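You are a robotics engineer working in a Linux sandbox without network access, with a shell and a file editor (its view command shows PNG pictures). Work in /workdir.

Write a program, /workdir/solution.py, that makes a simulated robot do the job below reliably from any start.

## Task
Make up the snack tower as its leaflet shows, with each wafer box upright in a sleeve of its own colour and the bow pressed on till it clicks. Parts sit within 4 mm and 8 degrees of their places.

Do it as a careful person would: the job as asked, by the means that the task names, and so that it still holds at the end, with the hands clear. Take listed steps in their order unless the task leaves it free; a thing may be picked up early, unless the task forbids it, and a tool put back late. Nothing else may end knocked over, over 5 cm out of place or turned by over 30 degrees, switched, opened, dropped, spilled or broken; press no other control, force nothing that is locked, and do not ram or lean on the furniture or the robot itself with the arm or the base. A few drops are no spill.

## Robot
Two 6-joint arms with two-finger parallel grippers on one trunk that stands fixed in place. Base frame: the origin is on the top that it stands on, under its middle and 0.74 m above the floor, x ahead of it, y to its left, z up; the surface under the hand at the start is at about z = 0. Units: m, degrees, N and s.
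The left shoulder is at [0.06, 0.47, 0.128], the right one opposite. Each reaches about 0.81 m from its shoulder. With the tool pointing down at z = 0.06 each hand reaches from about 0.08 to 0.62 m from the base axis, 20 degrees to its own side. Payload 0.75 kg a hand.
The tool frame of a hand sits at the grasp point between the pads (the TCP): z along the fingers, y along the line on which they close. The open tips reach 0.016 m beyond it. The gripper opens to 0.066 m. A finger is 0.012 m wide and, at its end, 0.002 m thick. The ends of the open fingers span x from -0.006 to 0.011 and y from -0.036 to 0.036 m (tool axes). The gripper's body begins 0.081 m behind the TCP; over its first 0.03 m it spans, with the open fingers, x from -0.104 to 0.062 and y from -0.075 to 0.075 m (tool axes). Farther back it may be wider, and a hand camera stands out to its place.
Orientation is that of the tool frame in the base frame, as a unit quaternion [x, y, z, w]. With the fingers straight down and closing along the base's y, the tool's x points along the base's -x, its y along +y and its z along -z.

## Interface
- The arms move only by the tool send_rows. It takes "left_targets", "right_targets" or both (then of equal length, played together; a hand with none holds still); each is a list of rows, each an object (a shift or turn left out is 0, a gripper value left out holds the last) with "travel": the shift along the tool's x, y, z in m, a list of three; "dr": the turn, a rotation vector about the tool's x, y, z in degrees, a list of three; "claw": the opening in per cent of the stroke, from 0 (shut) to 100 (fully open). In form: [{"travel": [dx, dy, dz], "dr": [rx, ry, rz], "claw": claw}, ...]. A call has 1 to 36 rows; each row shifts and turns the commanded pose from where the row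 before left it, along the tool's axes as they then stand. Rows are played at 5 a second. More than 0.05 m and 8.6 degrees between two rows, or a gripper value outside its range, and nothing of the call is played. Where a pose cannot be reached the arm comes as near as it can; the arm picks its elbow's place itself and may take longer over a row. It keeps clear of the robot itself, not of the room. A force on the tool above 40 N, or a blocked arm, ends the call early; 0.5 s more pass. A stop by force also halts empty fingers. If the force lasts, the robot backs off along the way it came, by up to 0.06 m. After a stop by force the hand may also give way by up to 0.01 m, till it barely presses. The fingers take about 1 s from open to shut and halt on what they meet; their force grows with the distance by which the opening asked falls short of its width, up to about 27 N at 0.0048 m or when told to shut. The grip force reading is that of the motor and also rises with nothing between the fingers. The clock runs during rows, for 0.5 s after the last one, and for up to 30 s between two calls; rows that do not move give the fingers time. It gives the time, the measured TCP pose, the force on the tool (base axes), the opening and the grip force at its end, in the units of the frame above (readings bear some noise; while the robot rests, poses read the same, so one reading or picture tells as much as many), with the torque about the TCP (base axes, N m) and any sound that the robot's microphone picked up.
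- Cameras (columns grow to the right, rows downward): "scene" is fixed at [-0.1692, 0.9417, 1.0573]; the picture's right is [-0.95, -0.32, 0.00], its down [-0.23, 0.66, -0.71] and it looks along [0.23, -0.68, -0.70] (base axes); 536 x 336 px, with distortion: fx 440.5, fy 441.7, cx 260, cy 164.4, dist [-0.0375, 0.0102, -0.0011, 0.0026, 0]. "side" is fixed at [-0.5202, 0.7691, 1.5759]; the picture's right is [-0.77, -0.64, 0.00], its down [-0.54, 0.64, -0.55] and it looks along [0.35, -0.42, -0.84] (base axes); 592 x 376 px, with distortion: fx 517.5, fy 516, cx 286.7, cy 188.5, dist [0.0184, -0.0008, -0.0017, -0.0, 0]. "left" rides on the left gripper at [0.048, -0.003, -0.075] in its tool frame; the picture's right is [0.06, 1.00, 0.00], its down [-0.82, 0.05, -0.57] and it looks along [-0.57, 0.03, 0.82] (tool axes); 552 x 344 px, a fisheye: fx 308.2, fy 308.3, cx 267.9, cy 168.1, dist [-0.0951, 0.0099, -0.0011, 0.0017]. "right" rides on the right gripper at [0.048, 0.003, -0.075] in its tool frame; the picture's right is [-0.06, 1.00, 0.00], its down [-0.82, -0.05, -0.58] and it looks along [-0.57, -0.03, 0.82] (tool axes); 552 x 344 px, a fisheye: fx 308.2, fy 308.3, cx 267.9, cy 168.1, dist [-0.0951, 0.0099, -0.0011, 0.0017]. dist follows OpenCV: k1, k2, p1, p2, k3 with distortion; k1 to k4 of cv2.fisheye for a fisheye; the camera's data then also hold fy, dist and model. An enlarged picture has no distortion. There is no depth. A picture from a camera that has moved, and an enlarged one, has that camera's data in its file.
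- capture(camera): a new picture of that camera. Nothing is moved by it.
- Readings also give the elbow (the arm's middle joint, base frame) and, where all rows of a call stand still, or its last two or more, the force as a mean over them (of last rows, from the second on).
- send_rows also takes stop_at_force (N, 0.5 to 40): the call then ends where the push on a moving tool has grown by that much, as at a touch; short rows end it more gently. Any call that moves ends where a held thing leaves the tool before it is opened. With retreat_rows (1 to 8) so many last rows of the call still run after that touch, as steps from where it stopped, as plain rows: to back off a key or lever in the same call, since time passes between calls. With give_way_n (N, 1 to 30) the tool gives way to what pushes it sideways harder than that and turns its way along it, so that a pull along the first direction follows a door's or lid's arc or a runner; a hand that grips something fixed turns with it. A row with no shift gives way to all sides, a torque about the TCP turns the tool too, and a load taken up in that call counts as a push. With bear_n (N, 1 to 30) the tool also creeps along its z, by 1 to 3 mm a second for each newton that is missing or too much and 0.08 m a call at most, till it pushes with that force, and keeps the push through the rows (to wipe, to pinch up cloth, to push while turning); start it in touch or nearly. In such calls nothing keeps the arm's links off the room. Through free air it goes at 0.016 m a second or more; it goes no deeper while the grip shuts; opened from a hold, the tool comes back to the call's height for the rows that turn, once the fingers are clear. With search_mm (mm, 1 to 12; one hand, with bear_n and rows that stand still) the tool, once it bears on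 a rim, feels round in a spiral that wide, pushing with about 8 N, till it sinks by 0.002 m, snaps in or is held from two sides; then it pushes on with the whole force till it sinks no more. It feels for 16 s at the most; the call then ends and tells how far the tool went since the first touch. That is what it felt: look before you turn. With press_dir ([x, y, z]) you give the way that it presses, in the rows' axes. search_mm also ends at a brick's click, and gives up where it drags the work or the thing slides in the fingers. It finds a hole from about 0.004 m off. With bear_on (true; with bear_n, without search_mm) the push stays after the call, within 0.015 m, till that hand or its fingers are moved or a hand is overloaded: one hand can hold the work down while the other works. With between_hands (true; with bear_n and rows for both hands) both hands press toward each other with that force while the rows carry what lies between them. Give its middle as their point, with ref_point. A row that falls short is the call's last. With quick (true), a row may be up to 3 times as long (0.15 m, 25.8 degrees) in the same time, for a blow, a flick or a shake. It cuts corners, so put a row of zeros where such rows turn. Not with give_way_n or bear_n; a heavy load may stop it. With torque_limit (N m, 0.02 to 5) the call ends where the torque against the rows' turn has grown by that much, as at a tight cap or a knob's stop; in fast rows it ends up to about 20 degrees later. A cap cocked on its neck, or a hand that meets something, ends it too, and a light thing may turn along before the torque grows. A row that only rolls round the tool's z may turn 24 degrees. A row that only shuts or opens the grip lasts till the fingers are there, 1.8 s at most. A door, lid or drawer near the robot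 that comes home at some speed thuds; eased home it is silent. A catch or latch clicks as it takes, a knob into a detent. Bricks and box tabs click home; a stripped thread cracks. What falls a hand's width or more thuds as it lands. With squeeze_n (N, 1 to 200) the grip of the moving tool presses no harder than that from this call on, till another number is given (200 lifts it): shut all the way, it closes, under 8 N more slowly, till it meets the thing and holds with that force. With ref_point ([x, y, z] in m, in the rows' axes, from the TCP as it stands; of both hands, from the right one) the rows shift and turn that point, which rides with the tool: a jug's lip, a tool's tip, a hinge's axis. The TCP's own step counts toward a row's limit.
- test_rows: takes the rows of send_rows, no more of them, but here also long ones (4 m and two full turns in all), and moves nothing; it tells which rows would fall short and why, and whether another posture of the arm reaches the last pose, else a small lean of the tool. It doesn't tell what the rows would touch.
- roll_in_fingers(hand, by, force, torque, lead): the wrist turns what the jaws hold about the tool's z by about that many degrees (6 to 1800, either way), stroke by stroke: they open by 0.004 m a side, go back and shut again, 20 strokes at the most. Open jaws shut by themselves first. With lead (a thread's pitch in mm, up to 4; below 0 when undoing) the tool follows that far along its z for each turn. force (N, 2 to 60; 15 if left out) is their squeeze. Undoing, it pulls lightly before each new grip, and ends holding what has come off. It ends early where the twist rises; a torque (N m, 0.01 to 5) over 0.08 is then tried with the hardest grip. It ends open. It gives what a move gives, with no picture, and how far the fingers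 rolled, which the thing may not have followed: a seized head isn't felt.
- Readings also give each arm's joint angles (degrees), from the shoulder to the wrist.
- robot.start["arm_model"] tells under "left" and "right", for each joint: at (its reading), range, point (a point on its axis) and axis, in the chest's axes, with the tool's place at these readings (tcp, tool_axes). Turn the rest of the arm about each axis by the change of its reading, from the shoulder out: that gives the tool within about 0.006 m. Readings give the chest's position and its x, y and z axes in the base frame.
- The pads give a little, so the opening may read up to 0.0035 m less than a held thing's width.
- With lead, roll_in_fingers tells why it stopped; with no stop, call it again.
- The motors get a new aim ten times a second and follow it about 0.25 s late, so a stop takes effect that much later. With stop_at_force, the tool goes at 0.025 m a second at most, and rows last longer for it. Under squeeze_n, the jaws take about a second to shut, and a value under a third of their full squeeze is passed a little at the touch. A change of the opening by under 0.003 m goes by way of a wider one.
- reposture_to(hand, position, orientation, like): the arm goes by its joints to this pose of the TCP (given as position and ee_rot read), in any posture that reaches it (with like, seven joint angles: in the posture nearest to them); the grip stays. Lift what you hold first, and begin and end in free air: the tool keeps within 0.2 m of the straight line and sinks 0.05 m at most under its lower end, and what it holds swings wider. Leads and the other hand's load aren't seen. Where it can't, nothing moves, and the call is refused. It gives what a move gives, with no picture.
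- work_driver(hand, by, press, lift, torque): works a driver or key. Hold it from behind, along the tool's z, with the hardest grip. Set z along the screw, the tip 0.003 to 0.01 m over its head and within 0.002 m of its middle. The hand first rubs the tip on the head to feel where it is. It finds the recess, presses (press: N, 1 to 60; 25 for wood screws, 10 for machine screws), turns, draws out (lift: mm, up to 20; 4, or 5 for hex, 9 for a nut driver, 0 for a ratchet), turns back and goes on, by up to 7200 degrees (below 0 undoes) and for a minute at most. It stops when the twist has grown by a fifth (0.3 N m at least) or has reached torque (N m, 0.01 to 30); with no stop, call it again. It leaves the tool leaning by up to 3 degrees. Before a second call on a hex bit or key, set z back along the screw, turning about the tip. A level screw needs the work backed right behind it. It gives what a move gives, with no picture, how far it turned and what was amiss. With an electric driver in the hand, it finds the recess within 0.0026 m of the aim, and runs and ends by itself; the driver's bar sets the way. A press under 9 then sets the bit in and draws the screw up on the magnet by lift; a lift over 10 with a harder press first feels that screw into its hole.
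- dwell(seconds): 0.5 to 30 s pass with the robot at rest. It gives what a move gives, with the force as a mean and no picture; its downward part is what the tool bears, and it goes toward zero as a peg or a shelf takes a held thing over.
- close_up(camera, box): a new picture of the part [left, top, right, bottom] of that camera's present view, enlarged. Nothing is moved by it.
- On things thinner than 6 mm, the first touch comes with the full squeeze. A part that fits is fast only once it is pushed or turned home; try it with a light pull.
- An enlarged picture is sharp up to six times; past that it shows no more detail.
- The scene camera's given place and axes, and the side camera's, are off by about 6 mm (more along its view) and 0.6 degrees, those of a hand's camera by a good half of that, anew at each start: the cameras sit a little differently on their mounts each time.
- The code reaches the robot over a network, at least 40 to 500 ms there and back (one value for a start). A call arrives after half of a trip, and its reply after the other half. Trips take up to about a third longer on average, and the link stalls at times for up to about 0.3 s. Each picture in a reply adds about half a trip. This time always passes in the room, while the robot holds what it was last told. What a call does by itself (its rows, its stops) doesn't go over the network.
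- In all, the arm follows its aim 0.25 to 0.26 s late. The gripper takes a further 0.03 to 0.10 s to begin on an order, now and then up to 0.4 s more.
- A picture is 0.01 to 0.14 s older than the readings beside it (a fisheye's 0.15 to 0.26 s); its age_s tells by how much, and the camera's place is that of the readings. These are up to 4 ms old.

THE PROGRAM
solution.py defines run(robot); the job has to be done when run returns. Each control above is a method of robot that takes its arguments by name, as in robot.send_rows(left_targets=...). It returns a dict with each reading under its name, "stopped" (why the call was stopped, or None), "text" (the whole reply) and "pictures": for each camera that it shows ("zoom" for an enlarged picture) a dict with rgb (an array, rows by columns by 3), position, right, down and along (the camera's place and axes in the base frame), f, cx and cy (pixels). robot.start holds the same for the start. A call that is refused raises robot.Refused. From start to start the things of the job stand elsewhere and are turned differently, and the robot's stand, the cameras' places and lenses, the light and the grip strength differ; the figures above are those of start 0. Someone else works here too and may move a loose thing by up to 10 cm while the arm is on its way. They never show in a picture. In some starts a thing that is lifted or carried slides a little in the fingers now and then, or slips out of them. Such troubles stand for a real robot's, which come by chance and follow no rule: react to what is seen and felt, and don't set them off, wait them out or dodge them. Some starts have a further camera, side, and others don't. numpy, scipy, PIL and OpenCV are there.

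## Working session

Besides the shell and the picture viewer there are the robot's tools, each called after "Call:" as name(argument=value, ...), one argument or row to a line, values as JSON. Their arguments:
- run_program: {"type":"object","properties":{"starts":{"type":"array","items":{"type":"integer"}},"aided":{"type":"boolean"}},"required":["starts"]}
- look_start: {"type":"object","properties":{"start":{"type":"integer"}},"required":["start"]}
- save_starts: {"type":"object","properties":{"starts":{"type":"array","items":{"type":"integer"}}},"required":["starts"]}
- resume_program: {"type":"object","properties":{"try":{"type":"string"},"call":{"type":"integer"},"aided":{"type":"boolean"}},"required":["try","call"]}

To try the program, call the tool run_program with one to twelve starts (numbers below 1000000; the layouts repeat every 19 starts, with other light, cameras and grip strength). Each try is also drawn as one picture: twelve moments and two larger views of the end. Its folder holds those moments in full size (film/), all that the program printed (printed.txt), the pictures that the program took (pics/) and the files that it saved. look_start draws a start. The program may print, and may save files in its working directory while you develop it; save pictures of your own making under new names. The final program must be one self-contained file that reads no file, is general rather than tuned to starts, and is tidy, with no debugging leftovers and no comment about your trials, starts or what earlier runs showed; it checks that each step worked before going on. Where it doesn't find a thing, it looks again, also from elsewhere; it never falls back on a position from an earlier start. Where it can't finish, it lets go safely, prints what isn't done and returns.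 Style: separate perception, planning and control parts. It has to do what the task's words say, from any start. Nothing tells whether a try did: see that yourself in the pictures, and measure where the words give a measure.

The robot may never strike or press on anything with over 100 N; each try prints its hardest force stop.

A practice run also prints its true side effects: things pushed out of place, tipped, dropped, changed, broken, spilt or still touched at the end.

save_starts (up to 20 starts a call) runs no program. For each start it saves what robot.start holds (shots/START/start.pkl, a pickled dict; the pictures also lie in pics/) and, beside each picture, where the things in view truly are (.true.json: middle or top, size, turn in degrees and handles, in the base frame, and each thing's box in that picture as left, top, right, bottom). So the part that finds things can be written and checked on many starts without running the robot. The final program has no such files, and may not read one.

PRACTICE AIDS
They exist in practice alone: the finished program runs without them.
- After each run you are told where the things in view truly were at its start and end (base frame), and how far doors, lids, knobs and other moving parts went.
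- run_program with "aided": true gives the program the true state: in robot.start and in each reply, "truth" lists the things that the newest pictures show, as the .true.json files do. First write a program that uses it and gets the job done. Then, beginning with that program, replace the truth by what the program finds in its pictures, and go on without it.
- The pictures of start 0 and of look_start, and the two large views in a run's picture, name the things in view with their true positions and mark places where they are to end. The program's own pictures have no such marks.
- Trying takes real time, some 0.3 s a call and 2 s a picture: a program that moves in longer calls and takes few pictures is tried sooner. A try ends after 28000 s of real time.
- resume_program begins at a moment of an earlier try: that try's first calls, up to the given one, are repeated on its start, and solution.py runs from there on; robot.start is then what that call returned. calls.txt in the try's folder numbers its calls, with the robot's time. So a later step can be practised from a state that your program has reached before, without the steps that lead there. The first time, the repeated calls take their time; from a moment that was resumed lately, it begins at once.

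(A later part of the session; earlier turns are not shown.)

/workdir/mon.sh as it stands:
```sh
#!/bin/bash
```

```bash
cd /workdir; cat src/d_vision.py src/e_calibration.py
```

```text
# ======================================================================
# Perception: pictures, colours and fitting shapes to them
# ======================================================================

# Hue (degrees), saturation and greatest brightness of each colour, once the table top is balanced to grey.
COLOUR_RANGES = [
    (GREEN, (64, 150), (0.16, 2), 2),
    (GREEN, (49, 70), (0.30, 2), 0.36),
    (ORANGE, (10, 33.5), (0.58, 2), 2),
    (ORANGE, (10, 24), (0.25, 2), 2),
    (PURPLE, (250, 334), (0.14, 2), 2),
    (RED, (352, 368), (0.52, 2), 2),
    (PINK, (334, 357), (0.24, 0.58), 2),
    (GOLD, (30, 66), (0.57, 2), 2),
    (GOLD, (43, 66), (0.20, 2), 2),
    (WOOD, (26, 41), (0.27, 0.55), 2),
    (GREY, (-180, 540), (-1, 0.12), 2),
]
# How much an edge counts where the colour beside it is off; the glossy tubes mirror what is around them.
OFF_COLOUR = np.where(np.arange(ANY + 1) == PURPLE, 0.6, 0.25)
RIBBON_GRAIN = 0.0013


def band(value, low, high, softness):
    return np.clip(np.minimum(value - low, high - value) / softness + 0.5, 0, 1)


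def colour_shares(rgb):
    """For each pixel, how well it matches each colour (0 to 1)."""
    hue, saturation, value = cv2.split(cv2.cvtColor(rgb, cv2.COLOR_RGB2HSV))
    shares = np.zeros((*hue.shape, ANY + 1), np.float32)
    lit = band(value * saturation, 0.035, 2, 0.03)
    for colour, (low, high), saturations, brightest in COLOUR_RANGES:
        middle = (low + high) / 2
        match = band(wrapped(hue - middle, 360) + middle, low, high, 4) * band(saturation, *saturations, 0.1)
        match *= band(value, 0.25, 2, 0.1) if colour == GREY else lit * band(value, -1, brightest, 0.08)
        shares[..., colour] = np.maximum(shares[..., colour], match)
    shares[..., BLACK] = band(value, -1, 0.33, 0.15) * band(value * saturation, -1, 0.07, 0.04)
    return shares


def white_balance(pictures):
    """Channel gains that turn the colourless parts of the pictures grey."""
    pixels = np.concatenate([p["rgb"][::4, ::4].reshape(-1, 3) for p in pictures]).astype(np.float32)
    pixels = pixels[(pixels.max(1) > 90) & (pixels.max(1) < 235)]
    gains = np.ones(3, np.float32)
    for limit in (0.3, 0.2, 0.15):
        balanced = pixels * gains
        grey = pixels[np.ptp(balanced, axis=1) < limit * balanced.max(1)]
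        gains = 1 / np.median(grey / grey.mean(1, keepdims=True), axis=0)
    return gains


def small_holes(mask):
    """The holes in a mask that are smaller than the blob around them, as print on a coloured face is."""
    filled = ndimage.binary_fill_holes(mask)
    labels, count = ndimage.label(filled)
    solid = ndimage.mean(mask, labels, np.arange(count + 1)) > 0.5
    return filled & solid[labels]


def camera_pose(picture):
    u, _, vt = np.linalg.svd(np.array([picture["right"], picture["down"], picture["along"]]).T)
    return pose(picture["position"], u @ vt)


class View:
    """A hand camera's picture with its pose; what the fingers cover counts as not seen."""

    def __init__(self, picture, gains, tool, mount, opening):
        self.picture, self.f = picture, picture["f"]
        self.tool, self.pose = tool, tool @ mount
        raw = picture["rgb"]
        rgb = cv2.GaussianBlur(np.clip(raw * gains / 255, 0, 1).astype(np.float32), (0, 0), 0.6)
        self.lab = cv2.cvtColor(rgb, cv2.COLOR_RGB2Lab)
        self.shares = np.float16(colour_shares(rgb))
        self.glare = ndimage.binary_opening(raw.min(2) > 205, iterations=2)
        covered = np.uint8(ndimage.binary_opening(raw.max(2) < 4, iterations=3))
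        for outline in finger_outlines(opening) if opening is not None else []:
            cv2.fillPoly(covered, [np.int32(self.project(apply(tool, densified(outline, 8))).round())], 1)
        self.seen = cv2.dilate(covered, np.ones((7, 7), np.uint8)) == 0
        self.seen[[0, 1, -2, -1]] = self.seen[:, [0, 1, -2, -1]] = False

    @cached_property
    def evidence(self):
        """For each pixel and colour: 1 where it shows, -1 where the ground shows, near 0 where that is hidden."""
        shares = np.float32(self.shares)
        for colour in (GREEN, ORANGE, PURPLE, RED):
            closed = cv2.morphologyEx(shares[..., colour], cv2.MORPH_CLOSE, np.ones((5, 5), np.uint8))
            shares[..., colour] = np.maximum(closed, small_holes(closed > 0.5))
        screen = np.maximum(shares[..., [GREEN, ORANGE, PURPLE, RED, PINK, BLACK]].max(2) * 0.6, self.glare * 0.8)
        evidence = shares - (1 - shares) * (1 - screen[..., None])
        return np.float16(cv2.GaussianBlur(evidence, (0, 0), 1.2) * self.seen[..., None])

    def moved(self, T):
        other = copy.copy(self)
        other.tool, other.pose = T @ self.tool, T @ self.pose
        return other

    def explain(self, solids):
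        """Takes the colours of known solids out of the evidence."""
        for solid in solids:
            mask = np.zeros(self.seen.shape, np.uint8)
            cv2.fillConvexPoly(mask, cv2.convexHull(np.int32(self.project(solid.corners).clip(-999, 999).round())), 1)
            self.evidence[cv2.dilate(mask, np.ones((5, 5), np.uint8)) > 0, solid.colour] = 0

    def shows(self, points):
        return self.seen[self.index(self.project(points))]

    @property
    def eye(self):
        return self.pose[:3, 3]

    def project(self, points):
        return self.pixels(apply(inverse(self.pose), points))

    def pixels(self, local):
        """Pixel coordinates of points given in the camera's own axes."""
        p = self.picture
        x, y, z = local[..., 0], local[..., 1], local[..., 2]
        if p.get("model") == "fisheye":
            radius = np.sqrt(x * x + y * y) + 1e-9
            angle = np.arctan2(radius, z)
            square, (k1, k2, k3, k4) = np.minimum(angle * angle, 2), p["dist"]
            scale = angle * (1 + square * (k1 + square * (k2 + square * (k3 + square * k4)))) / radius
        else:
            scale = 1 / np.maximum(z, 1e-3)
        return np.stack([p["f"] * scale * x + p["cx"], p.get("fy", p["f"]) * scale * y + p["cy"]], -1)

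    def index(self, pixels):
        """Rows and columns of the nearest pixels; points outside land on the unseen border."""
        height, width = self.seen.shape
        return (np.clip(pixels[..., 1] + 0.5, 0, height - 1).astype(np.intp),
                np.clip(pixels[..., 0] + 0.5, 0, width - 1).astype(np.intp))


@dataclass
class Fit:
    pose: np.ndarray
    quality: float
    samples: int
    information: np.ndarray


def shape_edges(shape, others=()):
    """A source of edges for fit_edges: those of a shape that show past itself and other solids."""
    def edges(view, T):
        solids = shape.at(T)
        points, directions = joined([solid.edges(view.eye) for solid in solids])
        distance, rays = np.linalg.norm(points - view.eye, axis=1), unit(points - view.eye)
        aside = unit(np.cross(rays, directions)) * 1.5 / view.f
        depth, colours = cast(solids + list(others), view.eye, np.concatenate([rays, rays - aside, rays + aside]))
        shows = depth[:len(rays)] > distance - 0.0006
        return points[shows], directions[shows], colours.reshape(3, -1)[1:].T[shows]
    return edges


def finger_edges(opening):
    """A source of edges for fit_edges: the straight sides and the tips of both fingers."""
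    def edges(view, T):
        pieces = []
        for outline, colours in zip(finger_outlines(opening), ([ANY, BLACK], [BLACK, ANY])):
            points, directions = joined([segment(a, b) for a, b in zip(outline[:3], outline[1:4])])
            pieces.append((apply(T, points), directions @ T[:3, :3].T, np.tile(colours, (len(points), 1))))
        return joined(pieces)
    return edges


def trace_edges(view, points, directions, colours, origin, span, ribbon_grain=RIBBON_GRAIN):
    """Searches across each model edge for picture edges with the right colours on both sides.

    Gives their offsets, their strengths, and how a pose step about origin shifts the model edge. Offsets count in
    pixels, but in coarser steps along the ragged outline of the red ribbon.
    """
    ragged = (colours == RED).any(1, keepdims=True)
    grain = np.maximum(np.linalg.norm(points - view.eye, axis=1, keepdims=True) / view.f, ribbon_grain * ragged)
    across = unit(np.cross(points - view.eye, directions))
    at = view.project(points)
    step = view.project(points + across * grain) - at
    ticks = np.arange(-span - 2, span + 2.1, 0.5)
    path = (at[:, None] + ticks[:, None] * step[:, None]).astype(np.float32)
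    rows, columns = view.index(path)
    profile = cv2.remap(view.lab, path[..., 0], path[..., 1], cv2.INTER_LINEAR)
    slope = np.linalg.norm(profile[:, 2:] - profile[:, :-2], axis=2)
    before, peak, after = slope[:, 2:-4], slope[:, 3:-3], slope[:, 4:-2]
    offsets = ticks[4:-4] + 0.25 * np.clip((before - after) / np.minimum(before - 2 * peak + after, -1e-6), -1, 1)
    strength = (peak >= before) * (peak > after) * peak ** 2 / (peak ** 2 + 2.5 ** 2)
    for side, window in enumerate((np.s_[:, :-8], np.s_[:, 8:])):
        own, other = colours[:, side, None], colours[:, 1 - side, None]
        pixel = rows[window], columns[window]
        foreign = 1 - 0.85 * view.shares[(*pixel, other)]
        native = OFF_COLOUR[own] + (1 - OFF_COLOUR[own]) * view.shares[(*pixel, own)]
        strength *= view.seen[pixel] * np.where((own == ANY) | (own == GOLD), foreign, native)
    shows = view.seen[view.index(at)] & (colours != RED).any(1)
    jacobian = np.c_[across, np.cross(points - origin, across)] / grain
    return offsets[shows], strength[shows], jacobian[shows], (colours[:, 0] != colours[:, 1])[shows]


def fit_edges(edges, T, views, spread, spans=(8, 4, 2), prior=None, ribbon_grain=RIBBON_GRAIN):
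    """Refines a pose till the model's edges lie on the pictures' edges.

    spread is the doubt about the prior pose (T if none is given): three shifts and three turns.
    """
    prior, stiffness = T if prior is None else prior, np.diag(1 / np.square(spread))
    for span in spans:
        sources = [(view, *edges(view, T)) for view in views]
        traces = [trace_edges(*source, T[:3, 3], span, ribbon_grain) for source in sources if len(source[1])]
        if not sum(len(trace[0]) for trace in traces):
            return Fit(T, 0.0, 0, stiffness)
        offsets, strength, jacobian, telling = joined(traces)
        step, away = np.zeros(6), step_between(prior, T)
        for width in np.geomspace(span / 2, max(0.6, span / 6), 7):
            misses = offsets - (jacobian @ step)[:, None]
            votes = strength * np.exp(-0.5 * (misses / width) ** 2)
            total = votes.sum(1) + 0.08
            information = jacobian.T @ (jacobian * (votes.sum(1) / total)[:, None]) / max(1.0, width) ** 2
            pull = jacobian.T @ ((votes * misses).sum(1) / total) / max(1.0, width) ** 2
            step += np.linalg.solve(information + stiffness, pull - stiffness @ (away + step))
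        T = nudged(T, step)
    support = (strength * np.exp(-0.5 * (offsets - (jacobian @ step)[:, None]) ** 2)).max(1)
    return Fit(T, float(support[telling].sum() / (telling.sum() + 1)), int(telling.sum()), information + stiffness)


def doubt(shift, turn, height=None, tilt=None):
    """A spread for fit_edges from metres and degrees; height and tilt may be known better than the rest."""
    tilt = turn if tilt is None else tilt
    return np.array([shift, shift, shift if height is None else height, tilt * DEG, tilt * DEG, turn * DEG])


def coverage(shape, poses, views):
    """For each pose: the evidence for the shape's colours over its outline, and the area that tells anything."""
    gain, area = np.zeros(len(poses)), np.zeros(len(poses))
    points, normals = np.float32(shape.points), np.float32(shape.normals)
    for view in views:
        M = np.float32(inverse(view.pose) @ poses)
        local = points @ M[:, :3, :3].transpose(0, 2, 1) + M[:, None, :3, 3]
        eye = -np.einsum("nij,ni->nj", M[:, :3, :3], M[:, :3, 3])
        facing = np.maximum(eye @ normals.T - (points * normals).sum(1), 0) / np.linalg.norm(eye, axis=1)[:, None]
        evidence = facing * view.evidence[(*view.index(view.pixels(local)), shape.colours)]
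        gain, area = gain + evidence.sum(1), area + np.abs(evidence).sum(1)
    return gain, area


def nudged_many(T, steps):
    poses = np.tile(T, (len(steps), 1, 1))
    poses[:, :3, 3] += steps[:, :3]
    poses[:, :3, :3] = Rotation.from_rotvec(steps[:, 3:]).as_matrix() @ T[:3, :3]
    return poses


def climb(shape, T, views, spread, rounds=6, count=60):
    """Improves a pose by random search on its coverage; gives the pose and that coverage."""
    random = np.random.default_rng(0)
    for scale in np.geomspace(1, 0.2, rounds):
        steps = random.normal(size=(count, 6)) * spread * scale
        steps[0] = 0
        order = np.argsort(-coverage(shape, nudged_many(T, steps), views)[0])
        poses = nudged_many(T, np.array([steps[order[0]], steps[order[:count // 10]].mean(0)]))
        gains = coverage(shape, poses, views)[0]
        T = poses[gains.argmax()]
    return T, gains.max()


def level_poses(xs, ys, z, yaws):
    steps = grid(xs, ys, [z], [0], [0], yaws)
    return nudged_many(np.eye(4), steps)


def ranked(shape, poses, views):
    """The poses in the order of their coverage, the best first."""
    gains = np.concatenate([coverage(shape, part, views)[0] for part in np.array_split(poses, len(poses) // 400 + 1)])
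    return poses[np.argsort(-gains)]


def best_of(shape, poses, views):
    return ranked(shape, poses, views)[0]


# ======================================================================
# Perception: where the hands and their cameras truly are
# ======================================================================

OFFSET_DOUBT = np.radians([1.5, 1.0, 1.0, 3.5, 2.0, 2.5])
SHIFT_DOUBT = 0.005
VIEW_DOUBT = doubt(0.0012, 0.45)


class Trouble(Exception):
    """A step did not work; the message says what was seen or felt."""


class Hindrance(Trouble):
    """A trouble that has left all things where they were."""


@dataclass
class Shot:
    """A picture with the joint angles that were read and the opening of the fingers."""

    picture: dict
    joints: np.ndarray
    opening: float


class HandEye:
    """Turns an arm's readings and pictures into true poses and views."""

    def __init__(self, side, mount):
        self.side, self.mount = side, mount
        self.offsets, self.gains, self.open_view = np.zeros(6), np.ones(3), None

    def view(self, shot):
        tool = tool_pose(self.side, shot.joints + self.offsets)
        return View(shot.picture, self.gains, tool, self.mount, shot.opening)

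    def learn_mount(self, shots):
        """Finds the camera's place on the hand from where the open fingers show."""
        self.gains = white_balance([shot.picture for shot in shots])
        views = [View(shot.picture, self.gains, np.eye(4), self.mount, None) for shot in shots[::2]]
        fit = fit_edges(finger_edges(shots[0].opening), np.eye(4), views, doubt(0.004, 0.25), (40, 28, 18, 10, 5, 2))
        if fit.quality < 0.35:
            raise Trouble(f"the {self.side} camera does not show its fingers")
        self.mount = inverse(fit.pose) @ self.mount
        self.open_view = self.view(shots[0])

    def view_from(self, tool):
        """A stand-in for the view with the open hand at this pose; it tells what would be in the picture."""
        return self.open_view.moved(tool @ inverse(self.open_view.tool))


def search_base(view):
    """The tower base's rough pose from one view, with nothing known about it."""
    post = Shape("post", [POST])
    T = best_of(post, level_poses(np.arange(0.08, 0.5, 0.01), np.arange(-0.2, 0.2, 0.01), BOARD_TOP, [0]), [view])
    near = np.array([-0.008, 0, 0.008])
    return best_of(BASE, level_poses(T[0, 3] + near, T[1, 3] + near, BOARD_TOP, np.arange(0, 120, 8) * DEG), [view])


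def sight_base(view, guess, shift):
    """Fits the tower base in a view whose own pose may be off by some degrees."""
    rough, _ = climb(BASE, guess, [view], doubt(shift, 3, 0.002, 1), rounds=8)
    return fit_edges(shape_edges(BASE), rough, [view], doubt(0.02, 4), (10, 7, 5, 3, 2))


def solve_offsets(hands, sightings, base):
    """Sets the joint offsets with which all sightings show the base at one place; gives that place."""
    def unpack(x):
        return dict(zip(hands, x[4:].reshape(-1, 6))), pose(x[:3], rot_z(x[3]))

    def errors(x):
        offsets, T = unpack(x)
        parts = [weight @ step_between(T, tool_pose(side, joints + offsets[side]) @ in_tool)
                 for side, joints, in_tool, weight in sightings]
        for side, offset in offsets.items():
            usual = joints_for(side, pose([0.28, 0.2 * SIDES[side], 0.1], pointing_down()))
            shift = (tool_pose(side, usual + offset) - tool_pose(side, usual))[:3, 3]
            parts += [offset / OFFSET_DOUBT, shift / SHIFT_DOUBT]
        return np.concatenate([*parts, [(x[2] - BOARD_TOP) / 0.0005]])

    first = np.concatenate([base[:3, 3], [heading(base[:, 0])], *(hand.offsets for hand in hands.values())])
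    offsets, base = unpack(least_squares(errors, first, loss="soft_l1", f_scale=2, x_scale=0.01).x)
    for side, hand in hands.items():
        hand.offsets = offsets[side]
    return base


def calibrate(hands, shots):
    """Learns both arms' errors from their shots of the tower base; gives the base's pose."""
    sightings, base = [], None
    for side, hand in hands.items():
        hand.learn_mount(shots[side])
        waiting = list(shots[side])
        for shot in shots[side] * 2:
            if not any(shot is other for other in waiting):
                continue
            view, own = hand.view(shot), sum(entry[0] == side for entry in sightings)
            if own:
                fit = sight_base(view, base, 0.015 / own)
            else:
                guess = search_base(view)
                if base is not None:
                    turn = heading(base[:, 0]) + wrapped(heading(guess[:, 0]) - heading(base[:, 0]), 120 * DEG)
                    guess = pose(guess[:3, 3], rot_z(turn))
                fit = sight_base(view, guess, 0.004)
            if fit.quality > 0.42 and fit.samples > 300:
                covariance = 4 * np.linalg.inv(fit.information) + np.diag(VIEW_DOUBT ** 2)
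                weight = np.linalg.inv(np.linalg.cholesky(covariance))
                sightings.append((side, shot.joints, inverse(view.tool) @ fit.pose, weight))
                base = solve_offsets(hands, sightings, fit.pose if base is None else base)
                waiting = [other for other in waiting if other is not shot]
        if len(shots[side]) - len(waiting) < 2:
            raise Trouble(f"the {side} camera does not find the tower base")
    return base
```

```bash
cd /workdir; cat src/f_finding.py src/i_world.py
```

```text
# ======================================================================
# Perception: finding the things on the table
# ======================================================================

TABLE = np.arange(-0.14, 0.68, 0.008), np.arange(-0.56, 0.56, 0.008), (0.012, 0.04)


@dataclass(eq=False)
class Thing:
    shape: Shape
    pose: np.ndarray
    inspected: bool = False

    @property
    def solids(self):
        return self.shape.at(self.pose)

    @property
    def lying(self):
        return self.pose[2, 2] < 0.8

    @property
    def middle(self):
        return apply(self.pose, [0, 0, (self.shape.bottom + self.shape.top) / 2])


def solids_of(things):
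    return [solid for thing in things for solid in thing.solids]


def distance_from(solids, points):
    return np.min([solid.distance(points) for solid in solids] or [np.ones(len(points))], axis=0)


def match(shape, T, views):
    """How well the shape's colours show at a pose, from -1 to 1; 0 where nothing of it is seen."""
    gain, area = coverage(shape, T[None], views)
    return gain[0] / (area[0] + 1e-4)


def open_match(thing, views, others):
    """Like match, but only for those faces that no other thing hides; one seen at a slant may mirror and counts less."""
    points, normals = apply(thing.pose, thing.shape.points), thing.shape.normals @ thing.pose[:3, :3].T
    solids, gain, area = thing.solids + solids_of(other for other in others if other is not thing), 0.0, 1e-4
    for view in views:
        rays = unit(points - view.eye)
        shows = cast(solids, view.eye, rays)[0] > np.linalg.norm(points - view.eye, axis=1) - 0.002
        evidence = view.evidence[(*view.index(view.project(points)), thing.shape.colours)]
        weighted = shows * np.maximum(-(rays * normals).sum(1), 0) * -(rays * unit(normals)).sum(1) * evidence
        gain, area = gain + weighted.sum(), area + np.abs(weighted).sum()
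    return gain / area


def votes(colour, points, views):
    """For each point, how far the views agree that it has this colour."""
    total, count = np.zeros(len(points)), 0.7
    for view in views:
        evidence = np.float32(view.evidence[(*view.index(view.project(points)), colour)])
        total, count = total + evidence, count + np.abs(evidence)
    return total / count


def seeds(colour, views, space=TABLE):
    """Places in a grid where something of this colour may be, the likeliest first."""
    points = grid(*space)
    score = votes(colour, points, views).reshape([len(axis) for axis in space])
    score = ndimage.gaussian_filter(np.maximum(score + 0.1, 0), (1.3, 1.3, 0))
    peaks = (score == ndimage.maximum_filter(score, (4, 4, 3))) & (score > 0.04)
    return points[peaks.ravel()][np.argsort(-score[peaks])][:30]


def resting_poses(shape, seed, views):
    """For each way in which the shape can rest, its best pose near a seed."""
    shifts = np.arange(-2, 3) * 0.009
    for R in shape.rests:
        period = shape.period if R[2, 2] > 0.99 else 2 * np.pi if shape is BOW else np.pi
        steps = grid(shifts, shifts, [0], [0], [0], np.arange(0, period + 1e-6, 16 * DEG))
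        centred = seed[:2] - R[:2, 2] * (shape.bottom + shape.top) / 2
        T = best_of(shape, nudged_many(shape.resting(R, centred, BOARD_TOP / 2), steps), views)
        yield climb(shape, T, views, doubt(0.005, 8, 0.003, 0 if R[2, 2] > 0.99 else 5))[0]


def tumbled_poses(shape, seed, views):
    """The best poses near a seed for a part that may lie in any way but upside down."""
    random, count = np.random.default_rng(0), 4000
    steps = np.c_[random.normal(size=(count, 3)) * 0.01, Rotation.from_quat(random.normal(size=(count, 4))).as_rotvec()]
    poses = nudged_many(pose(seed), steps) @ pose(-UP * (shape.bottom + shape.top) / 2)
    for T in ranked(shape, poses[poses[:, 2, 2] > -0.2], views)[:5]:
        yield climb(shape, T, views, doubt(0.006, 12), 8)[0]


def refit(thing, views, others, height=0.002):
    """Fits a thing that is roughly known; one that stands upright is kept so, and near its height."""
    near = [other for other in others if norm(other.middle - thing.middle) < 0.2 and other.shape not in (BOARD, LEAFLET)]
    upright = thing.pose[2, 2] > 0.998
    spread = doubt(0.005, 8, height, 0.4) if upright else doubt(0.005, 8, 0.002, 5)
    return fit_edges(shape_edges(thing.shape, solids_of(near)), thing.pose, views, spread, (6, 4, 2),
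                     levelled(thing.pose) if upright else None)


def nearest_views(views, point):
    return sorted((view for view in views if view.shows(point)), key=lambda view: norm(view.eye - point))[:8]


def confirm(thing, views, others, height=0.002):
    """The thing as the views show it near its known pose, or None if they do not."""
    others = [other for other in others if other is not thing]
    turn_shows = thing.shape.period > 0 or thing.lying
    starts = [thing.pose] + [climb(thing.shape, thing.pose, views, doubt(shift, turn * turn_shows, 0, 0), 7, 80)[0]
                             for shift, turn in ((0.003, 4), (0.008, 12))]
    fit = max((refit(replace(thing, pose=T), views, others, height) for T in starts), key=lambda fit: fit.quality)
    seen = replace(thing, pose=fit.pose)
    return seen if fit.quality > 0.3 and fit.quality + 0.4 * open_match(seen, views, others) > 0.5 else None


def find_parts(shape, count, views, known, space=TABLE, rough_poses=resting_poses):
    """Up to `count` more things of this shape; what they cover is taken out of the views' evidence."""
    found, tried = [], np.empty((0, 3))
    for _ in range(count + 6):
        fresh = [seed for seed in (seeds(shape.colour, views, space) if len(found) < count else [])
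                 if distance_from(solids_of(known + found), seed) > 0.002
                 and np.all(np.linalg.norm(tried - seed, axis=1) > 0.02)]
        if not fresh:
            break
        showing = nearest_views(views, fresh[0])
        fits = [refit(Thing(shape, T), showing, known + found) for T in rough_poses(shape, fresh[0], showing)]
        fit = max(fits, key=lambda fit: fit.quality * coverage(shape, fit.pose[None], showing)[0][0])
        if len(showing) > 1 and fit.quality > 0.33 and match(shape, fit.pose, showing) > 0.3:
            found.append(Thing(shape, fit.pose))
            for view in views:
                view.explain(found[-1].solids)
        else:
            tried = np.vstack([tried, fresh[0]])
    return found


def print_balance(thing, views):
    """From 1, where the white print lies toward the upper end of the thing's pose, to -1 for the other end."""
    if thing.shape is TUBE:
        angle, z = grid(np.arange(36) * 10 * DEG, np.linspace(0.002, 0.011, 7)).T
        normals = np.c_[np.cos(angle), np.sin(angle), 0 * z]
        points = 0.011 * normals + np.outer(z, UP)
    else:
        points = grid([-0.008, 0.008], np.linspace(-0.017, 0.017, 18), np.linspace(0.02, 0.038, 12))
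        normals = points * [1 / 0.008, 0, 0]
    totals = np.zeros(2)
    for view in views:
        lightness = view.lab[..., 0]
        strokes = cv2.morphologyEx(lightness, cv2.MORPH_TOPHAT, np.ones((9, 9), np.uint8)) / (lightness + 20)
        ends = [apply(thing.pose, points * [1, 1, sign]) for sign in (1, -1)]
        facing = (unit(view.eye - ends[0]) * (normals @ thing.pose[:3, :3].T)).sum(1)
        weight = np.maximum(facing - 0.3, 0) * view.shows(ends[0]) * view.shows(ends[1])
        totals += [weight @ np.maximum(strokes[view.index(view.project(end))] - 0.03, 0) for end in ends]
    return (totals[0] - totals[1]) / (totals.sum() + 0.3)


def peg_turn(base, views):
    """The base looks the same every 120 degrees but for its square peg; gives the pose in which that fits too."""
    def quality(T):
        edges = shape_edges(PEG, BASE.at(T))
        return sum(fit_edges(edges, T, [view], doubt(0.002, 0.5), (4, 2)).quality for view in views)

    return max((base @ pose(R=rot_z(k * 120 * DEG)) for k in range(3)), key=quality)


def level_ground(views, board, standing):
    """Spots on the board and the table near it: x, y, z and the radius of the level ground around each."""
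    xs, ys = np.arange(-0.32, 0.33, 0.01), np.arange(-0.48, 0.49, 0.01)
    local = grid(xs, ys, [0])
    on_board = np.all(np.abs(local[:, :2]) < PLANK.half[:2], axis=1)
    local[on_board, 2] = BOARD_TOP
    points = apply(board.pose, local)
    bare = np.where(on_board, votes(WOOD, points, views), votes(GREY, points, views)) > 0
    bare |= distance_from(solids_of(standing), points + UP * 0.02) < 0.02
    bare &= (distance_from(HOLDERS, local + UP * 0.005) > 0.005) & (points[:, 0] > 0)
    radius = sum(ndimage.distance_transform_edt(np.pad((bare & side).reshape(len(xs), -1), 1))[1:-1, 1:-1]
                 for side in (on_board, ~on_board)).ravel() * 0.01 - 0.005
    return np.c_[points, radius][radius > 0.02]


def held_edges(shape, around_it):
    """A source of edges for fit_edges, without those that other solids hide or back with the same colour."""
    alike = [replace(solid, half=solid.half + 0.004, wall=0.0) for solid in around_it if solid.colour == shape.colour]
    hiding = [replace(solid, half=solid.half + 0.002 * (solid.colour == RED)) for solid in around_it
              if shape.colour == PURPLE and solid.colour in (RED, PINK)]

    def edges(view, T):
        points, directions, colours = shape_edges(shape, hiding)(view, T)
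        backed = np.isfinite([solid.hit(view.eye, unit(points - view.eye)) for solid in alike]).any(0)
        keep = ~(backed & (colours == shape.colour).any(1) & (colours == ANY).any(1))
        return points[keep], directions[keep], colours[keep]
    return edges


def find_held(shape, slip, views, around_it, spread):
    """How a held part has shifted in the fingers; all is given in the tool's axes.

    It is first looked for within the spread of its last slip, and then ever farther along and round the pads.
    """
    edges = held_edges(shape, around_it)
    best = fit_edges(edges, slip, views, spread, (10, 6, 3, 2))
    for size, enough in ((1, 0.7), (3, 0.45)):
        if best.quality < enough:
            wide = np.maximum(spread, size * np.array([0.004, 0, 0.004, 0, 6 * DEG, 0]))
            start = climb(shape, slip, views, wide, rounds=8 + size, count=100 * size)[0]
            fit = fit_edges(edges, start, views, wide, (10, 6, 3, 2), slip)
            best = fit if fit.quality > best.quality + 0.1 and fit.samples > 0.7 * best.samples else best
    return best


def find_stem(grip, slip, prior, views, around_it):
    """Refines the shift of a held bow on its stem, whose outline is sharper than that of its loops."""
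    stem, loops = Shape("stem", [STEM]).moved(inverse(grip)), LOOPS.moved(inverse(grip))

    def edges(view, T):
        return shape_edges(stem, [loops.moved(T), *around_it])(view, T)
    return fit_edges(edges, slip, views, doubt(0.004, 3), (12, 8, 4, 2), prior, ribbon_grain=0)


def find_board(views, base):
    x, y = base.pose[:2, 3]
    poses = level_poses(x + np.arange(-0.16, 0.16, 0.02), y + np.arange(-0.16, 0.16, 0.02), 0, np.radians([-10, 0, 10]))
    T, _ = climb(BOARD, best_of(BOARD, poses, views[::2]), views[::2], doubt(0.012, 4, 0, 0))
    return fit_edges(shape_edges(Shape("plank", [PLANK])), T, views, doubt(0.02, 4, 1e-4, 0.01), (12, 6, 3))


def find_leaflet(views):
    poses = level_poses(np.arange(0.3, 0.75, 0.015), np.arange(-0.3, 0.3, 0.015), 0, np.radians([-15, 0, 15]))
    T, _ = climb(LEAFLET, best_of(LEAFLET, poses, views), views, doubt(0.008, 5, 0, 0), rounds=10)
    face = Shape("card", [block(ANY, (0.3, 0.42), -0.002, 0, (0.15, 0)).moved(CARD), DRAWINGS[0]])
    return fit_edges(shape_edges(face), T, views, doubt(0.01, 3, 1e-4, 0.01), (6, 3))


# ======================================================================
# Perception: what is known of the tower and the table
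# ======================================================================

HOVER = 0.014
LOW_THINGS = block(ANY, (1.0, 1.3), 0, 0.14, (0.3, 0))
FAR_THINGS = block(ANY, (0.4, 0.7), 0, 0.28, (0.7, 0))
NEAREST_WALL = WALL_BEHIND.moved(pose([0.24, 0, 0]))


@dataclass(eq=False)
class Seat:
    """A part's place on its host; it is entered straight down over the depth."""

    shape: Shape
    host: Thing
    local: np.ndarray
    depth: float
    filled: bool = False

    @property
    def pose(self):
        return self.host.pose @ self.local

    @property
    def rises(self):
        return 0.002, self.depth + HOVER / 2

    def miss(self, T):
        """How far a part at T is from sitting here, in metres and radians; it cannot truly be too deep."""
        local = inverse(self.pose) @ T
        turn = abs(wrapped(heading(local[:, 0]), self.shape.period)) if self.shape.period else 0.0
        return norm([*local[:2, 3], max(local[2, 3], -0.4 * local[2, 3])]), max(turn, np.arccos(min(1, local[2, 2])))


def seat_in(socket, shape, host):
    return Seat(shape, host, socket.frame @ pose(UP * (shape.top - socket.half[2])), 2 * socket.half[2])


class World:
    """The tower with its seats in the leaflet's order, the loose parts and the things around them."""

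    def __init__(self):
        self.base, self.tier = Thing(BASE, np.eye(4)), Thing(TIER, np.eye(4))
        self.steps = [
            [seat_in(sleeve, GREEN_BOX if sleeve.colour == GREEN else ORANGE_BOX, self.base) for sleeve in SLEEVES],
            [Seat(TIER, self.base, pose(UP * POST_TOP), PEG.top - POST_TOP)],
            [Seat(BOW, self.tier, pose(UP * KNOB_TOP), PIN_TOP - KNOB_TOP)],
            [seat_in(ring, TUBE, self.tier) for ring in RINGS],
        ]
        self.seats, self.tier_seat = sum(self.steps, []), self.steps[1][0]
        self.loose, self.board, self.leaflet, self.ground = [], None, None, None

    @property
    def open_seats(self):
        """The empty seats of the first step that is not finished."""
        return next(filter(None, ([seat for seat in step if not seat.filled] for step in self.steps)), [])

    @property
    def placed(self):
        return {seat: self.tier if seat is self.tier_seat else Thing(seat.shape, seat.pose)
                for seat in self.seats if seat.filled}

    @property
    def tower(self):
        return [self.base, Thing(PEG, self.base.pose), *self.placed.values()]

    @property
    def things(self):
        return [*self.tower, *filter(None, (self.board, self.leaflet)), *self.loose] if self.board else []

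    @property
    def tower_top(self):
        return max(solid.corners[:, 2].max() for solid in solids_of(self.tower))

    @property
    def unsure(self):
        """The space that things may take up while it is not known where they are."""
        tall = cylinder(ANY, 0.3, 0, self.tower_top, self.base.pose[:2, 3]) if self.board else NEAREST_WALL
        return [LOW_THINGS, tall] + [FAR_THINGS] * (self.leaflet is None)

    def missing(self, shape):
        """How many parts of this shape are neither on the tower nor known to lie about."""
        return (sum(seat.shape is shape and not seat.filled for seat in self.seats)
                - sum(thing.shape is shape for thing in self.loose))

    def grounded(self, thing):
        """The thing set on the board or the table, if it seems to be near that."""
        ground = BOARD_TOP * (PLANK.distance(apply(inverse(self.board.pose), thing.pose[:3, 3]) * [1, 1, 0]) < 0.001)
        T = levelled(thing.pose) if thing.pose[2, 2] > 0.998 else thing.pose
        T = thing.shape.resting(T[:3, :3], T[:2, 3], ground)
        return replace(thing, pose=T) if -0.006 < T[2, 3] - thing.pose[2, 3] < 0.008 else thing

    def shift_tower(self, host, T):
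        """Takes a new pose of the base or the tier, and moves the other one along."""
        change = T @ np.linalg.inv(host.pose)
        self.base.pose, self.tier.pose = change @ self.base.pose, change @ self.tier.pose

    def sight_host(self, host, view, hidden_by=()):
        """The pose of the base or the tier as this view shows it, or None."""
        others = solids_of(thing for thing in self.tower if thing is not host) + list(hidden_by)
        fit = fit_edges(shape_edges(host.shape, others), host.pose, [view], doubt(0.004, 2, 0.002, 0.5),
                        (12, 8, 5, 3, 2), levelled(host.pose))
        return fit.pose if fit.quality > (0.36 if fit.samples > 60 else 0.5) and fit.samples > 24 else None

    def follow_host(self, host, view, hidden_by):
        """Moves the tower to where this view shows it, and tells whether it does."""
        seen = self.sight_host(host, view, hidden_by)
        if seen is not None:
            self.shift_tower(host, seen)
        return seen is not None

    def find_tower(self, views):
        """Finds the tower as built so far, which may have been moved."""
        solids = [solid.moved(inverse(self.base.pose)) for thing in self.tower if thing.shape is not PEG
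                  for solid in thing.solids]
        whole = Shape("tower", solids, [solid for solid in solids if solid.colour not in (GOLD, WOOD)])
        x, y, yaw = *self.base.pose[:2, 3], heading(self.base.pose[:, 0])
        views, near = nearest_views(views, self.base.middle), np.arange(-0.12, 0.121, 0.015)

        def fit_from(T):
            return fit_edges(shape_edges(whole), T, views, doubt(0.005, 4, 0.0003, 0.1), (10, 6, 3, 2))

        fit = fit_from(pose([x, y, BOARD_TOP], rot_z(yaw)))
        poses = level_poses(x + near, y + near, BOARD_TOP, yaw + np.radians([-40, -20, 0, 20, 40]))
        poses = ranked(whole, poses, views) if fit.quality < 0.3 else []
        for _ in range(4):
            if fit.quality < 0.3:
                start = climb(whole, poses[0], views, doubt(0.008, 8, 0, 0))[0]
                fit = max(fit, fit_from(start), key=lambda fit: fit.quality)
                poses = poses[np.linalg.norm(poses[:, :3, 3] - poses[0, :3, 3], axis=1) > 0.03]
        if fit.quality < 0.2:
            raise Trouble("the tower does not show")
        self.shift_tower(self.base, fit.pose)

    def review_tower(self, views):
        """Finds the tower, and empties the seats whose parts do not show; the bow is fast once it has clicked."""
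        self.find_tower(views)
        for seat, thing in self.placed.items():
            others = [other for other in self.tower if norm(other.pose - thing.pose) > 1e-9]
            seat.filled = seat.shape is BOW or open_match(thing, nearest_views(views, thing.middle), others) > -0.4

    def take_stock(self, views):
        """Brings all that is known up to date with views of the whole table."""
        self.review_tower(views)
        for view in views:
            view.explain(solids_of(self.tower))
        self.board, leaflet = Thing(BOARD, find_board(views, self.base).pose), find_leaflet(views)
        self.leaflet = Thing(LEAFLET, leaflet.pose) if leaflet.quality > 0.35 else self.leaflet
        kept = [confirm(thing, nearest_views(views, thing.middle), self.things, 0.0007) for thing in self.loose]
        self.loose = [self.grounded(thing) for thing in kept if thing]
        for view in views:
            view.explain(solids_of(self.loose))
        for seat in self.open_seats:
            showing = nearest_views(views, seat.pose[:3, 3])
            thing = self.missing(seat.shape) and confirm(Thing(seat.shape, seat.pose), showing, self.things, 0.005)
            if thing:
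                if seat.shape is BOW or not self.accept(seat, thing.pose):
                    self.loose.append(thing)
                for view in views:
                    view.explain(thing.solids)
        for shape in GRIPS:
            self.loose += map(self.grounded, find_parts(shape, self.missing(shape), views, self.things))
        near = np.arange(-0.14, 0.141, 0.008)
        tower = self.base.pose[0, 3] + near, self.base.pose[1, 3] + near, np.arange(0.025, self.tower_top, 0.012)
        for shape in {seat.shape for seat in self.open_seats}:
            self.loose += find_parts(shape, self.missing(shape), views, self.things, tower, tumbled_poses)
        self.ground = level_ground(views, self.board, [thing for thing in self.loose if not thing.lying])

    def accept(self, seat, T):
        """Counts a seat as filled if a part at T sits in it."""
        distance, angle = seat.miss(T)
        seat.filled = distance < 0.005 and angle < 8 * DEG
        if seat.filled and seat is self.tier_seat:
            self.tier.pose = T
        return seat.filled

    def leads(self, views):
        """Places where the colour of a missing part shows."""
        places = [seed for shape in GRIPS if self.missing(shape) for seed in seeds(shape.colour, views)[:4]]
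        return np.reshape(places, (-1, 3))
```

```bash
cd /workdir; cat build.sh exp/main.py dev.py ed.py; cat ins_stats.py; ps aux | grep -E "mon.sh|python" | head
```

```text
#!/bin/bash
# usage: build.sh [STEPS] [RESUME]  -> solution.py (dev harness)
cd /workdir; cat src/[a-y]_*.py exp/main.py > solution.py; echo "STEPS=${1:-0}; RESUME=${2:-None}" >> solution.py; python3 -m py_compile solution.py && wc -l solution.py

import sys, pickle, time, traceback, io, os, builtins
MM=np.r_[[1e3]*3,[1/DEG]*3]
SHAPES={s.name:s for s in(BASE,PEG,TIER,BOW,TUBE,GREEN_BOX,ORANGE_BOX,BOARD,LEAFLET)}
class Recorder:
    def __init__(self, robot):
        self.robot=robot; self.start=robot.start; self.Refused=robot.Refused; self.calls=[]; self.f=open('log.txt','w',buffering=1); self.truth=robot.start.get('truth'); self.n0=0; self.store=open('calls.pkl','wb'); pickle.dump(self.start,self.store); self.t=0
    def note(self,*a): builtins.print('#%d t%.0f c%.0f'%(self.n0,self.t,time.process_time()),*a,file=self.f)
    def __getattr__(self,name):
        def call(**k):
            try: r=getattr(self.robot,name)(**k)
            except self.robot.Refused as e: self.note('REFUSED',name,e); raise
            self.n0+=1; pickle.dump((self.n0,name,k,r),self.store); self.store.flush(); self.t=r.get('time_s',self.t); self.last=r
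            if r.get('truth'): self.truth=r['truth']
            if r.get('stopped'): self.note('STOP',name,r['stopped'])
            for line in r.get('text','').split('\n'):
                if line.startswith('heard'): self.note('SOUND',line[:200])
            return r
        return call
def dump_state(job,name):
    class P(pickle.Pickler):
        def persistent_id(s,o):
            if isinstance(o,Shape) and SHAPES.get(o.name) is o: return ('shape',o.name)
            if isinstance(o,Recorder): return ('robot',)
            if isinstance(o,View): return ('view',{k:(v if k not in('lab','shares','evidence','glare') else None) for k,v in vars(o).items() if k!='picture'},{k:v for k,v in o.picture.items() if k!='rgb'})
            if isinstance(o,type) and globals().get(o.__name__) is o and o.__name__ in('Job','World','Thing','Seat','Arm','HandEye','Load'): return ('class',o.__name__)
    P(open(name,'wb')).dump(job)
def load_state(name,R):
    class U(pickle.Unpickler):
        def persistent_load(s,p):
            if p[0]=='view': v=View.__new__(View); vars(v).update(p[1]); v.picture=p[2]; return v
            return SHAPES[p[1]] if p[0]=='shape' else R if p[0]=='robot' else globals()[p[1]]
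    job=U(open(name,'rb')).load()
    for a in job.arms.values(): vars(a).setdefault('sounds',set())
    return job
def f1(v): return '['+' '.join('%.1f'%x for x in v)+']'
def instrument(R):
    G=globals(); G['print']=lambda *a:R.note('PRINT',*a,'' if sys.exc_info()[0] in(None,Trouble,Hindrance) else traceback.format_exc())
    def wrap(owner,name,after,before=None):
        f=owner[name] if owner is G else getattr(owner,name)
        def g(*a,**k):
            if before: before(*a,**k)
            r=f(*a,**k)
            msg=after(r,*a,**k) if after else None
            if msg: R.note(name,msg)
            return r
        owner.__setitem__(name,g) if owner is G else setattr(owner,name,g)
    def nearest(p):
        if not R.truth: return ''
        t=min(R.truth,key=lambda t:norm(t['centre']-p)); return 'TRUE %s %s y%s t%s'%(t['name'],f1(np.array(t['centre'])*1e3),t.get('yaw'),t.get('tilt'))
    desc=lambda t:'%s%s%s'%(t.shape.name[:2],f1(t.middle*1e3),'L' if t.lying else '')
    wrap(World,'take_stock',lambda r,w,v:'base %s %.1f; '%(f1(w.base.pose[:3,3]*1e3),heading(w.base.pose[:,0])/DEG)+' '.join(map(desc,w.loose))+' missing %s filled %s'%([w.missing(s) for s in GRIPS],''.join('01'[int(s.filled)] for s in w.seats)))
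    om=G['open_match']; oms=[]
    def om2(*a): oms.append(om(*a)); return oms[-1]
    G['open_match']=om2
    wrap(World,'review_tower',lambda r,w,v:'%s %s'%(q(),' '.join('%.2f'%x for x in oms)),lambda *a:oms.clear())
    wrap(G,'calibrate',lambda r,h,s:[f1(x.offsets/DEG) for x in h.values()])
    wrap(G,'find_held',lambda r,s,slip,v,*a,**k:'q%.2f n%d %s from %s'%(r.quality,r.samples,f1(step_between(np.eye(4),r.pose)*MM),f1(step_between(np.eye(4),slip)*MM)))
    wrap(G,'print_balance',lambda r,*a:'%.2f'%r)
    fe=G['fit_edges']; last=[None]
    def fe2(*a,**k): last[0]=fe(*a,**k); return last[0]
    G['fit_edges']=fe2; q=lambda:'q%.2f n%d'%(last[0].quality,last[0].samples)
    rf=G['refit']; fits=[]
    def rf2(*a,**k): fits.append(rf(*a,**k)); return fits[-1]
    G['refit']=rf2
    def conf(r,t,v,*a,**k):
        f=max(fits,key=lambda f:f.quality)
        return None if len(v)>4 and (r is not None or t.middle[2]>.06) else '%s %s q%.2f n%d %s'%(desc(t),r is not None,f.quality,f.samples,f1(step_between(t.pose,f.pose)*MM))
    wrap(G,'confirm',conf,lambda *a,**k:fits.clear())
    wrap(World,'sight_host',lambda r,w,h,*a:'%s %s'%(q(),f1(step_between(levelled(h.pose),last[0].pose)*MM)+' FAILED'*(r is None)))
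    wrap(Arm,'settle',lambda r,a,goal,tip=(0,0,0),*x,**k:norm((apply(a.tool,tip)-apply(goal,tip))[:2])>.0021 and f1((apply(a.tool,tip)-apply(goal,tip))*1e3))
    tr=[]
    wrap(Arm,'aim_at',lambda r,a,*x:tr.append(a.tool))
    def low(r,a,goal,*x,tip=(0,0,0),rim=None,**k):
        P=np.array([apply(T,tip)-apply(goal,tip) for T in tr])*1e3; s='left %.1f n%d F%s op%.1f '%(r*1e3,len(P)-1,f1(R.last[a.side+'_ft_force']),a.opening*1e3)
        if rim is None: return s+'end '+f1(P[-1,:2])
        return s+'rim%.0f '%(rim*1e3)+' '.join('%.0f:%.1f'%(p[2]-rim*1e3,norm(p[:2])) for p in P)
    wrap(Arm,'lower',low,lambda a,*x,**k:tr.__setitem__(slice(None),[a.tool]))
    wrap(G,'find_stem',lambda r,g,slip,*a:'q%.2f n%d %s'%(r.quality,r.samples,f1(step_between(slip,r.pose)*MM)))
    wrap(Arm,'set_fingers',lambda r,a,o,**k:o==0 and '%.1f -> %.1f F%.1f'%(o*1e3,a.opening*1e3,R.last[a.side+'_grasp_force']))
    wrap(Job,'check_seated',lambda r,j,a,s,g:'%s miss %s %s'%(q(),f1(step_between(s.pose,last[0].pose)[:3]*1e3),nearest(Thing(s.shape,s.pose).middle)))
    wrap(Job,'next_move',lambda r,j,s:'==== %s %s w%.0f lean%.0f cost%.1f -> %s %s'%(r[0].side,desc(r[0].thing),r[0].grip.width*1e3,np.arctan2(r[0].grip.tool[2,0],-r[0].grip.tool[2,2])/DEG,r[0].cost,f1(r[0].goal[:3,3]*1e3),'seat' if r[1] else 'ground'),lambda j,s:dump_state(j,'state_%d.pkl'%R.n0))
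def run(robot):
    R=Recorder(robot); instrument(R)
    try:
        if RESUME:
            job=load_state('/workdir/runs/%s/state_%d.pkl'%RESUME,R); R.n0=RESUME[1]
        else:
            job=Job(R)
        if STEPS: job.world.steps=[job.world.steps[i] for i in STEPS]
        job.look_due=not RESUME; job.checked=False
        for T in (job.world.base.pose,job.world.tier.pose): u,_,vt=np.linalg.svd(T[:3,:3]); T[:3,:3]=u@vt
        job.work(); job.leave(); R.note('END',''.join('01'[int(s.filled)] for s in job.world.seats),'rss',__import__('resource').getrusage(0).ru_maxrss//1024)
    except Exception: R.note(traceback.format_exc())
import glob,pickle,time,sys
for f in sorted(glob.glob('/workdir/src/[a-y]_*.py')): exec(compile(open(f).read(),f,'exec'))
from data import *
from vis import sheet
np.set_printoptions(linewidth=200,suppress=True,precision=2)
def rpose(r,h): return pose(r[h+'_position'],Rotation.from_quat(r[h+'_ee_rot']).as_matrix())
def draw(view,srcs,sc=1.5,im=None,col=(255,255,0)):
    if im is None: im=cv2.resize(np.ascontiguousarray(view.picture['rgb'][:,:,::-1]),None,fx=sc,fy=sc,interpolation=cv2.INTER_CUBIC)
    for e,T in srcs:
        P,D,_=e(view,T)
        if not len(P): continue
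        k=view.seen[view.index(view.project(P))]; P=P[k];D=D[k]
        for a,b in zip(view.project(P-D*9e-4),view.project(P+D*9e-4)): cv2.line(im,tuple((((a+.5)*sc-.5)*16).astype(int)),tuple((((b+.5)*sc-.5)*16).astype(int)),col,1,cv2.LINE_AA,4)
    return im
MM=np.r_[[1e3]*3,[1/DEG]*3]
import devlib
NOM={h:pose([.048,-.003*SIDES[h],-.074],rot_exp(np.radians(r))) for h,r in (('left',[-28.09,-26.41,83.65]),('right',[-26.85,-28.51,90.21]))}
def survey_shots(s):
    log,mv=survey(s); out={}
    for h in SIDES:
        qs=[m[3] for m in mv if m[0]==h][-8:-1]
        out[h]=[(e['pic'],joints_for(h,devlib.fk(h,q))) for e,q in zip([e for e in log if e['cam']==h],qs)]
    return out
def refine_dims(build,g,items,names,rounds=5,span=3,fixed=()):
    """items: [view,pose]; build(g)->Shape"""
    g=np.array(g,float)
    for it in range(rounds):
        S=build(g); n=len(g); A=np.diag([1e12 if k in fixed else 1/.003**2 for k in names]); b=np.zeros(n); Q=[]
        Sd=[build(g+1e-7*v) for v in np.eye(n)]
        for item in items:
            v=item[0]; f=fit_edges(shape_edges(S),item[1],[v],doubt(.01,3),(span*2,span)); item[1]=T=f.pose; Q.append(f.quality)
            allp=lambda S:joined([s.edges(v.eye) for s in S.at(T)])[0]
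            P0=allp(S); P,D,C=shape_edges(S)(v,T); idx=np.array([np.abs(P0-p).sum(1).argmin() for p in P]); sh=v.seen[v.index(v.project(P))]
            off,st,jac,_=trace_edges(v,P,D,C,T[:3,3],span); vt=st*np.exp(-.5*(off/(span/2))**2); k=vt.argmax(1); r=off[np.arange(len(k)),k]; w=vt.max(1)
            cols=[]
            for s in Sd:
                P1=allp(s); cols.append((((P1-P0)/1e-7)[idx][sh]*jac[:,:3]).sum(1) if len(P1)==len(P0) else 0*r)
            J=np.c_[np.array(cols).T,jac]; H=J.T@(J*w[:,None]); gg=J.T@(w*r); H[n:,n:]+=np.diag(1/doubt(.01,3)**2); K=H[:n,n:]@np.linalg.inv(H[n:,n:]); A+=H[:n,:n]-K@H[n:,:n]; b+=gg[:n]-K@gg[n:]
        g=g+np.linalg.solve(A,b); print(' '.join('%s %.2f'%(k,x*1e3) for k,x in zip(names,g)),'q %.3f'%np.mean(Q))
    return g
def survey_views(s):
    cal=pickle.load(open('/workdir/cal.pkl','rb')); hands={h:HandEye(h,NOM[h]) for h in SIDES}
    for h in SIDES: vars(hands[h]).update(cal[s][0][h])
    return [hands[h].view(Shot(p,q,.066)) for h,v in survey_shots(s).items() for p,q in v],cal[s][1]
def mosaic(views,T,xs,ys):
    P=apply(T,grid(xs,ys,[0])); ims=[]
    for v in views:
        u=v.project(P).astype(np.float32); im=cv2.remap(v.picture['rgb'].astype(np.float32),u[:,0].reshape(len(xs),-1),u[:,1].reshape(len(xs),-1),cv2.INTER_LINEAR)
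        im[~v.seen[v.index(u)].reshape(len(xs),-1)]=np.nan; ims.append(im)
    return np.nan_to_num(np.nanmedian(ims,0)).astype(np.uint8)[:,:,::-1].copy()
def calls(run):
    f=open(f'/workdir/runs/{run}/calls.pkl','rb'); out={0:('start',{},pickle.load(f))}
    while True:
        try: n,name,k,r=pickle.load(f); out[n]=(name,k,r)
        except Exception: return out
exec(open('/workdir/exp/main.py').read().split('def instrument')[0])
def state(run,n): return load_state(f'/workdir/runs/{run}/state_{n}.pkl',None)
def view_at(C,n,job):
    name,k,r=C[n]; arm=job.arms[k['camera']]; m=n
    while arm.side+'_position' not in C[m][2]: m-=1
    arm.take(C[m][2]); return arm.eye.view(Shot(r['pictures'][arm.side],arm.read,arm.opening))
def views_in(C,a,b,job): return [view_at(C,n,job) for n in range(a,b+1) if n in C and C[n][0]=='capture']
def show(ims,n=2,w=552,h=344): cv2.imwrite('/workdir/v/m.png',sheet(ims,n,w,h))
def last_state(run,n):
    return state(run,max(k for k in (int(f.split('_')[-1][:-4]) for f in glob.glob(f'/workdir/runs/{run}/state_*.pkl')) if k<=n))
def pics(run,ns,n=3,w=552,h=344):
    C=calls(run); show([C[k][2]['pictures'][C[k][1]['camera']]['rgb'][:,:,::-1] for k in ns],n,w,h)
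def sub(path,old,new,count=1):
    p='/workdir/src/'+path; s=open(p).read()
    assert s.count(old)>=1,(path,old[:70])
    assert count!=1 or s.count(old)==1,('ambiguous',path,old[:70])
    open(p,'w').write(s.replace(old,new))
def between(path,a,b,new):
    p='/workdir/src/'+path; s=open(p).read(); i=s.index(a); j=s.index(b,i) if b else len(s)
    open(p,'w').write(s[:i]+new+s[j:])
import glob,sys,re
from collections import defaultdict
S=defaultdict(list)
for pat in sys.argv[1:]:
  for path in sorted(glob.glob(f'/workdir/runs/{pat}*/log.txt')):
    L=open(path).read().split('\n')
    for i,l in enumerate(L):
        if 'next_move' in l and l.endswith('seat'):
            rest=[]
            for m in L[i+1:]:
                if 'next_move' in m or 'take_stock' in m or not m: break
                rest.append(m)
            name=l.split('====')[1].split()[1][:2]; name='box' if name in('gr','or') else name
            k=[j for j,m in enumerate(rest) if 'set_fingers' in m]
            if not k: continue
            lows=[m for m in rest[k[0]:] if ' lower ' in m]
            ok=any('check_seated' in m or 'snap' in m for m in rest)
            S[name].append((len(lows),ok,path.split('/')[-2][4:].replace('start',''),l.split()[0]))
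for k,v in S.items():
    print(k,len(v),'first try',sum(n==1 and ok for n,ok,*_ in v),'others',[(n,'ok' if ok else 'X',r,c) for n,ok,r,c in v if not(n==1 and ok)])
agent     9817  0.0  0.0   4324  2652 ?        S    05:37   0:00 grep -E mon.sh|python
```

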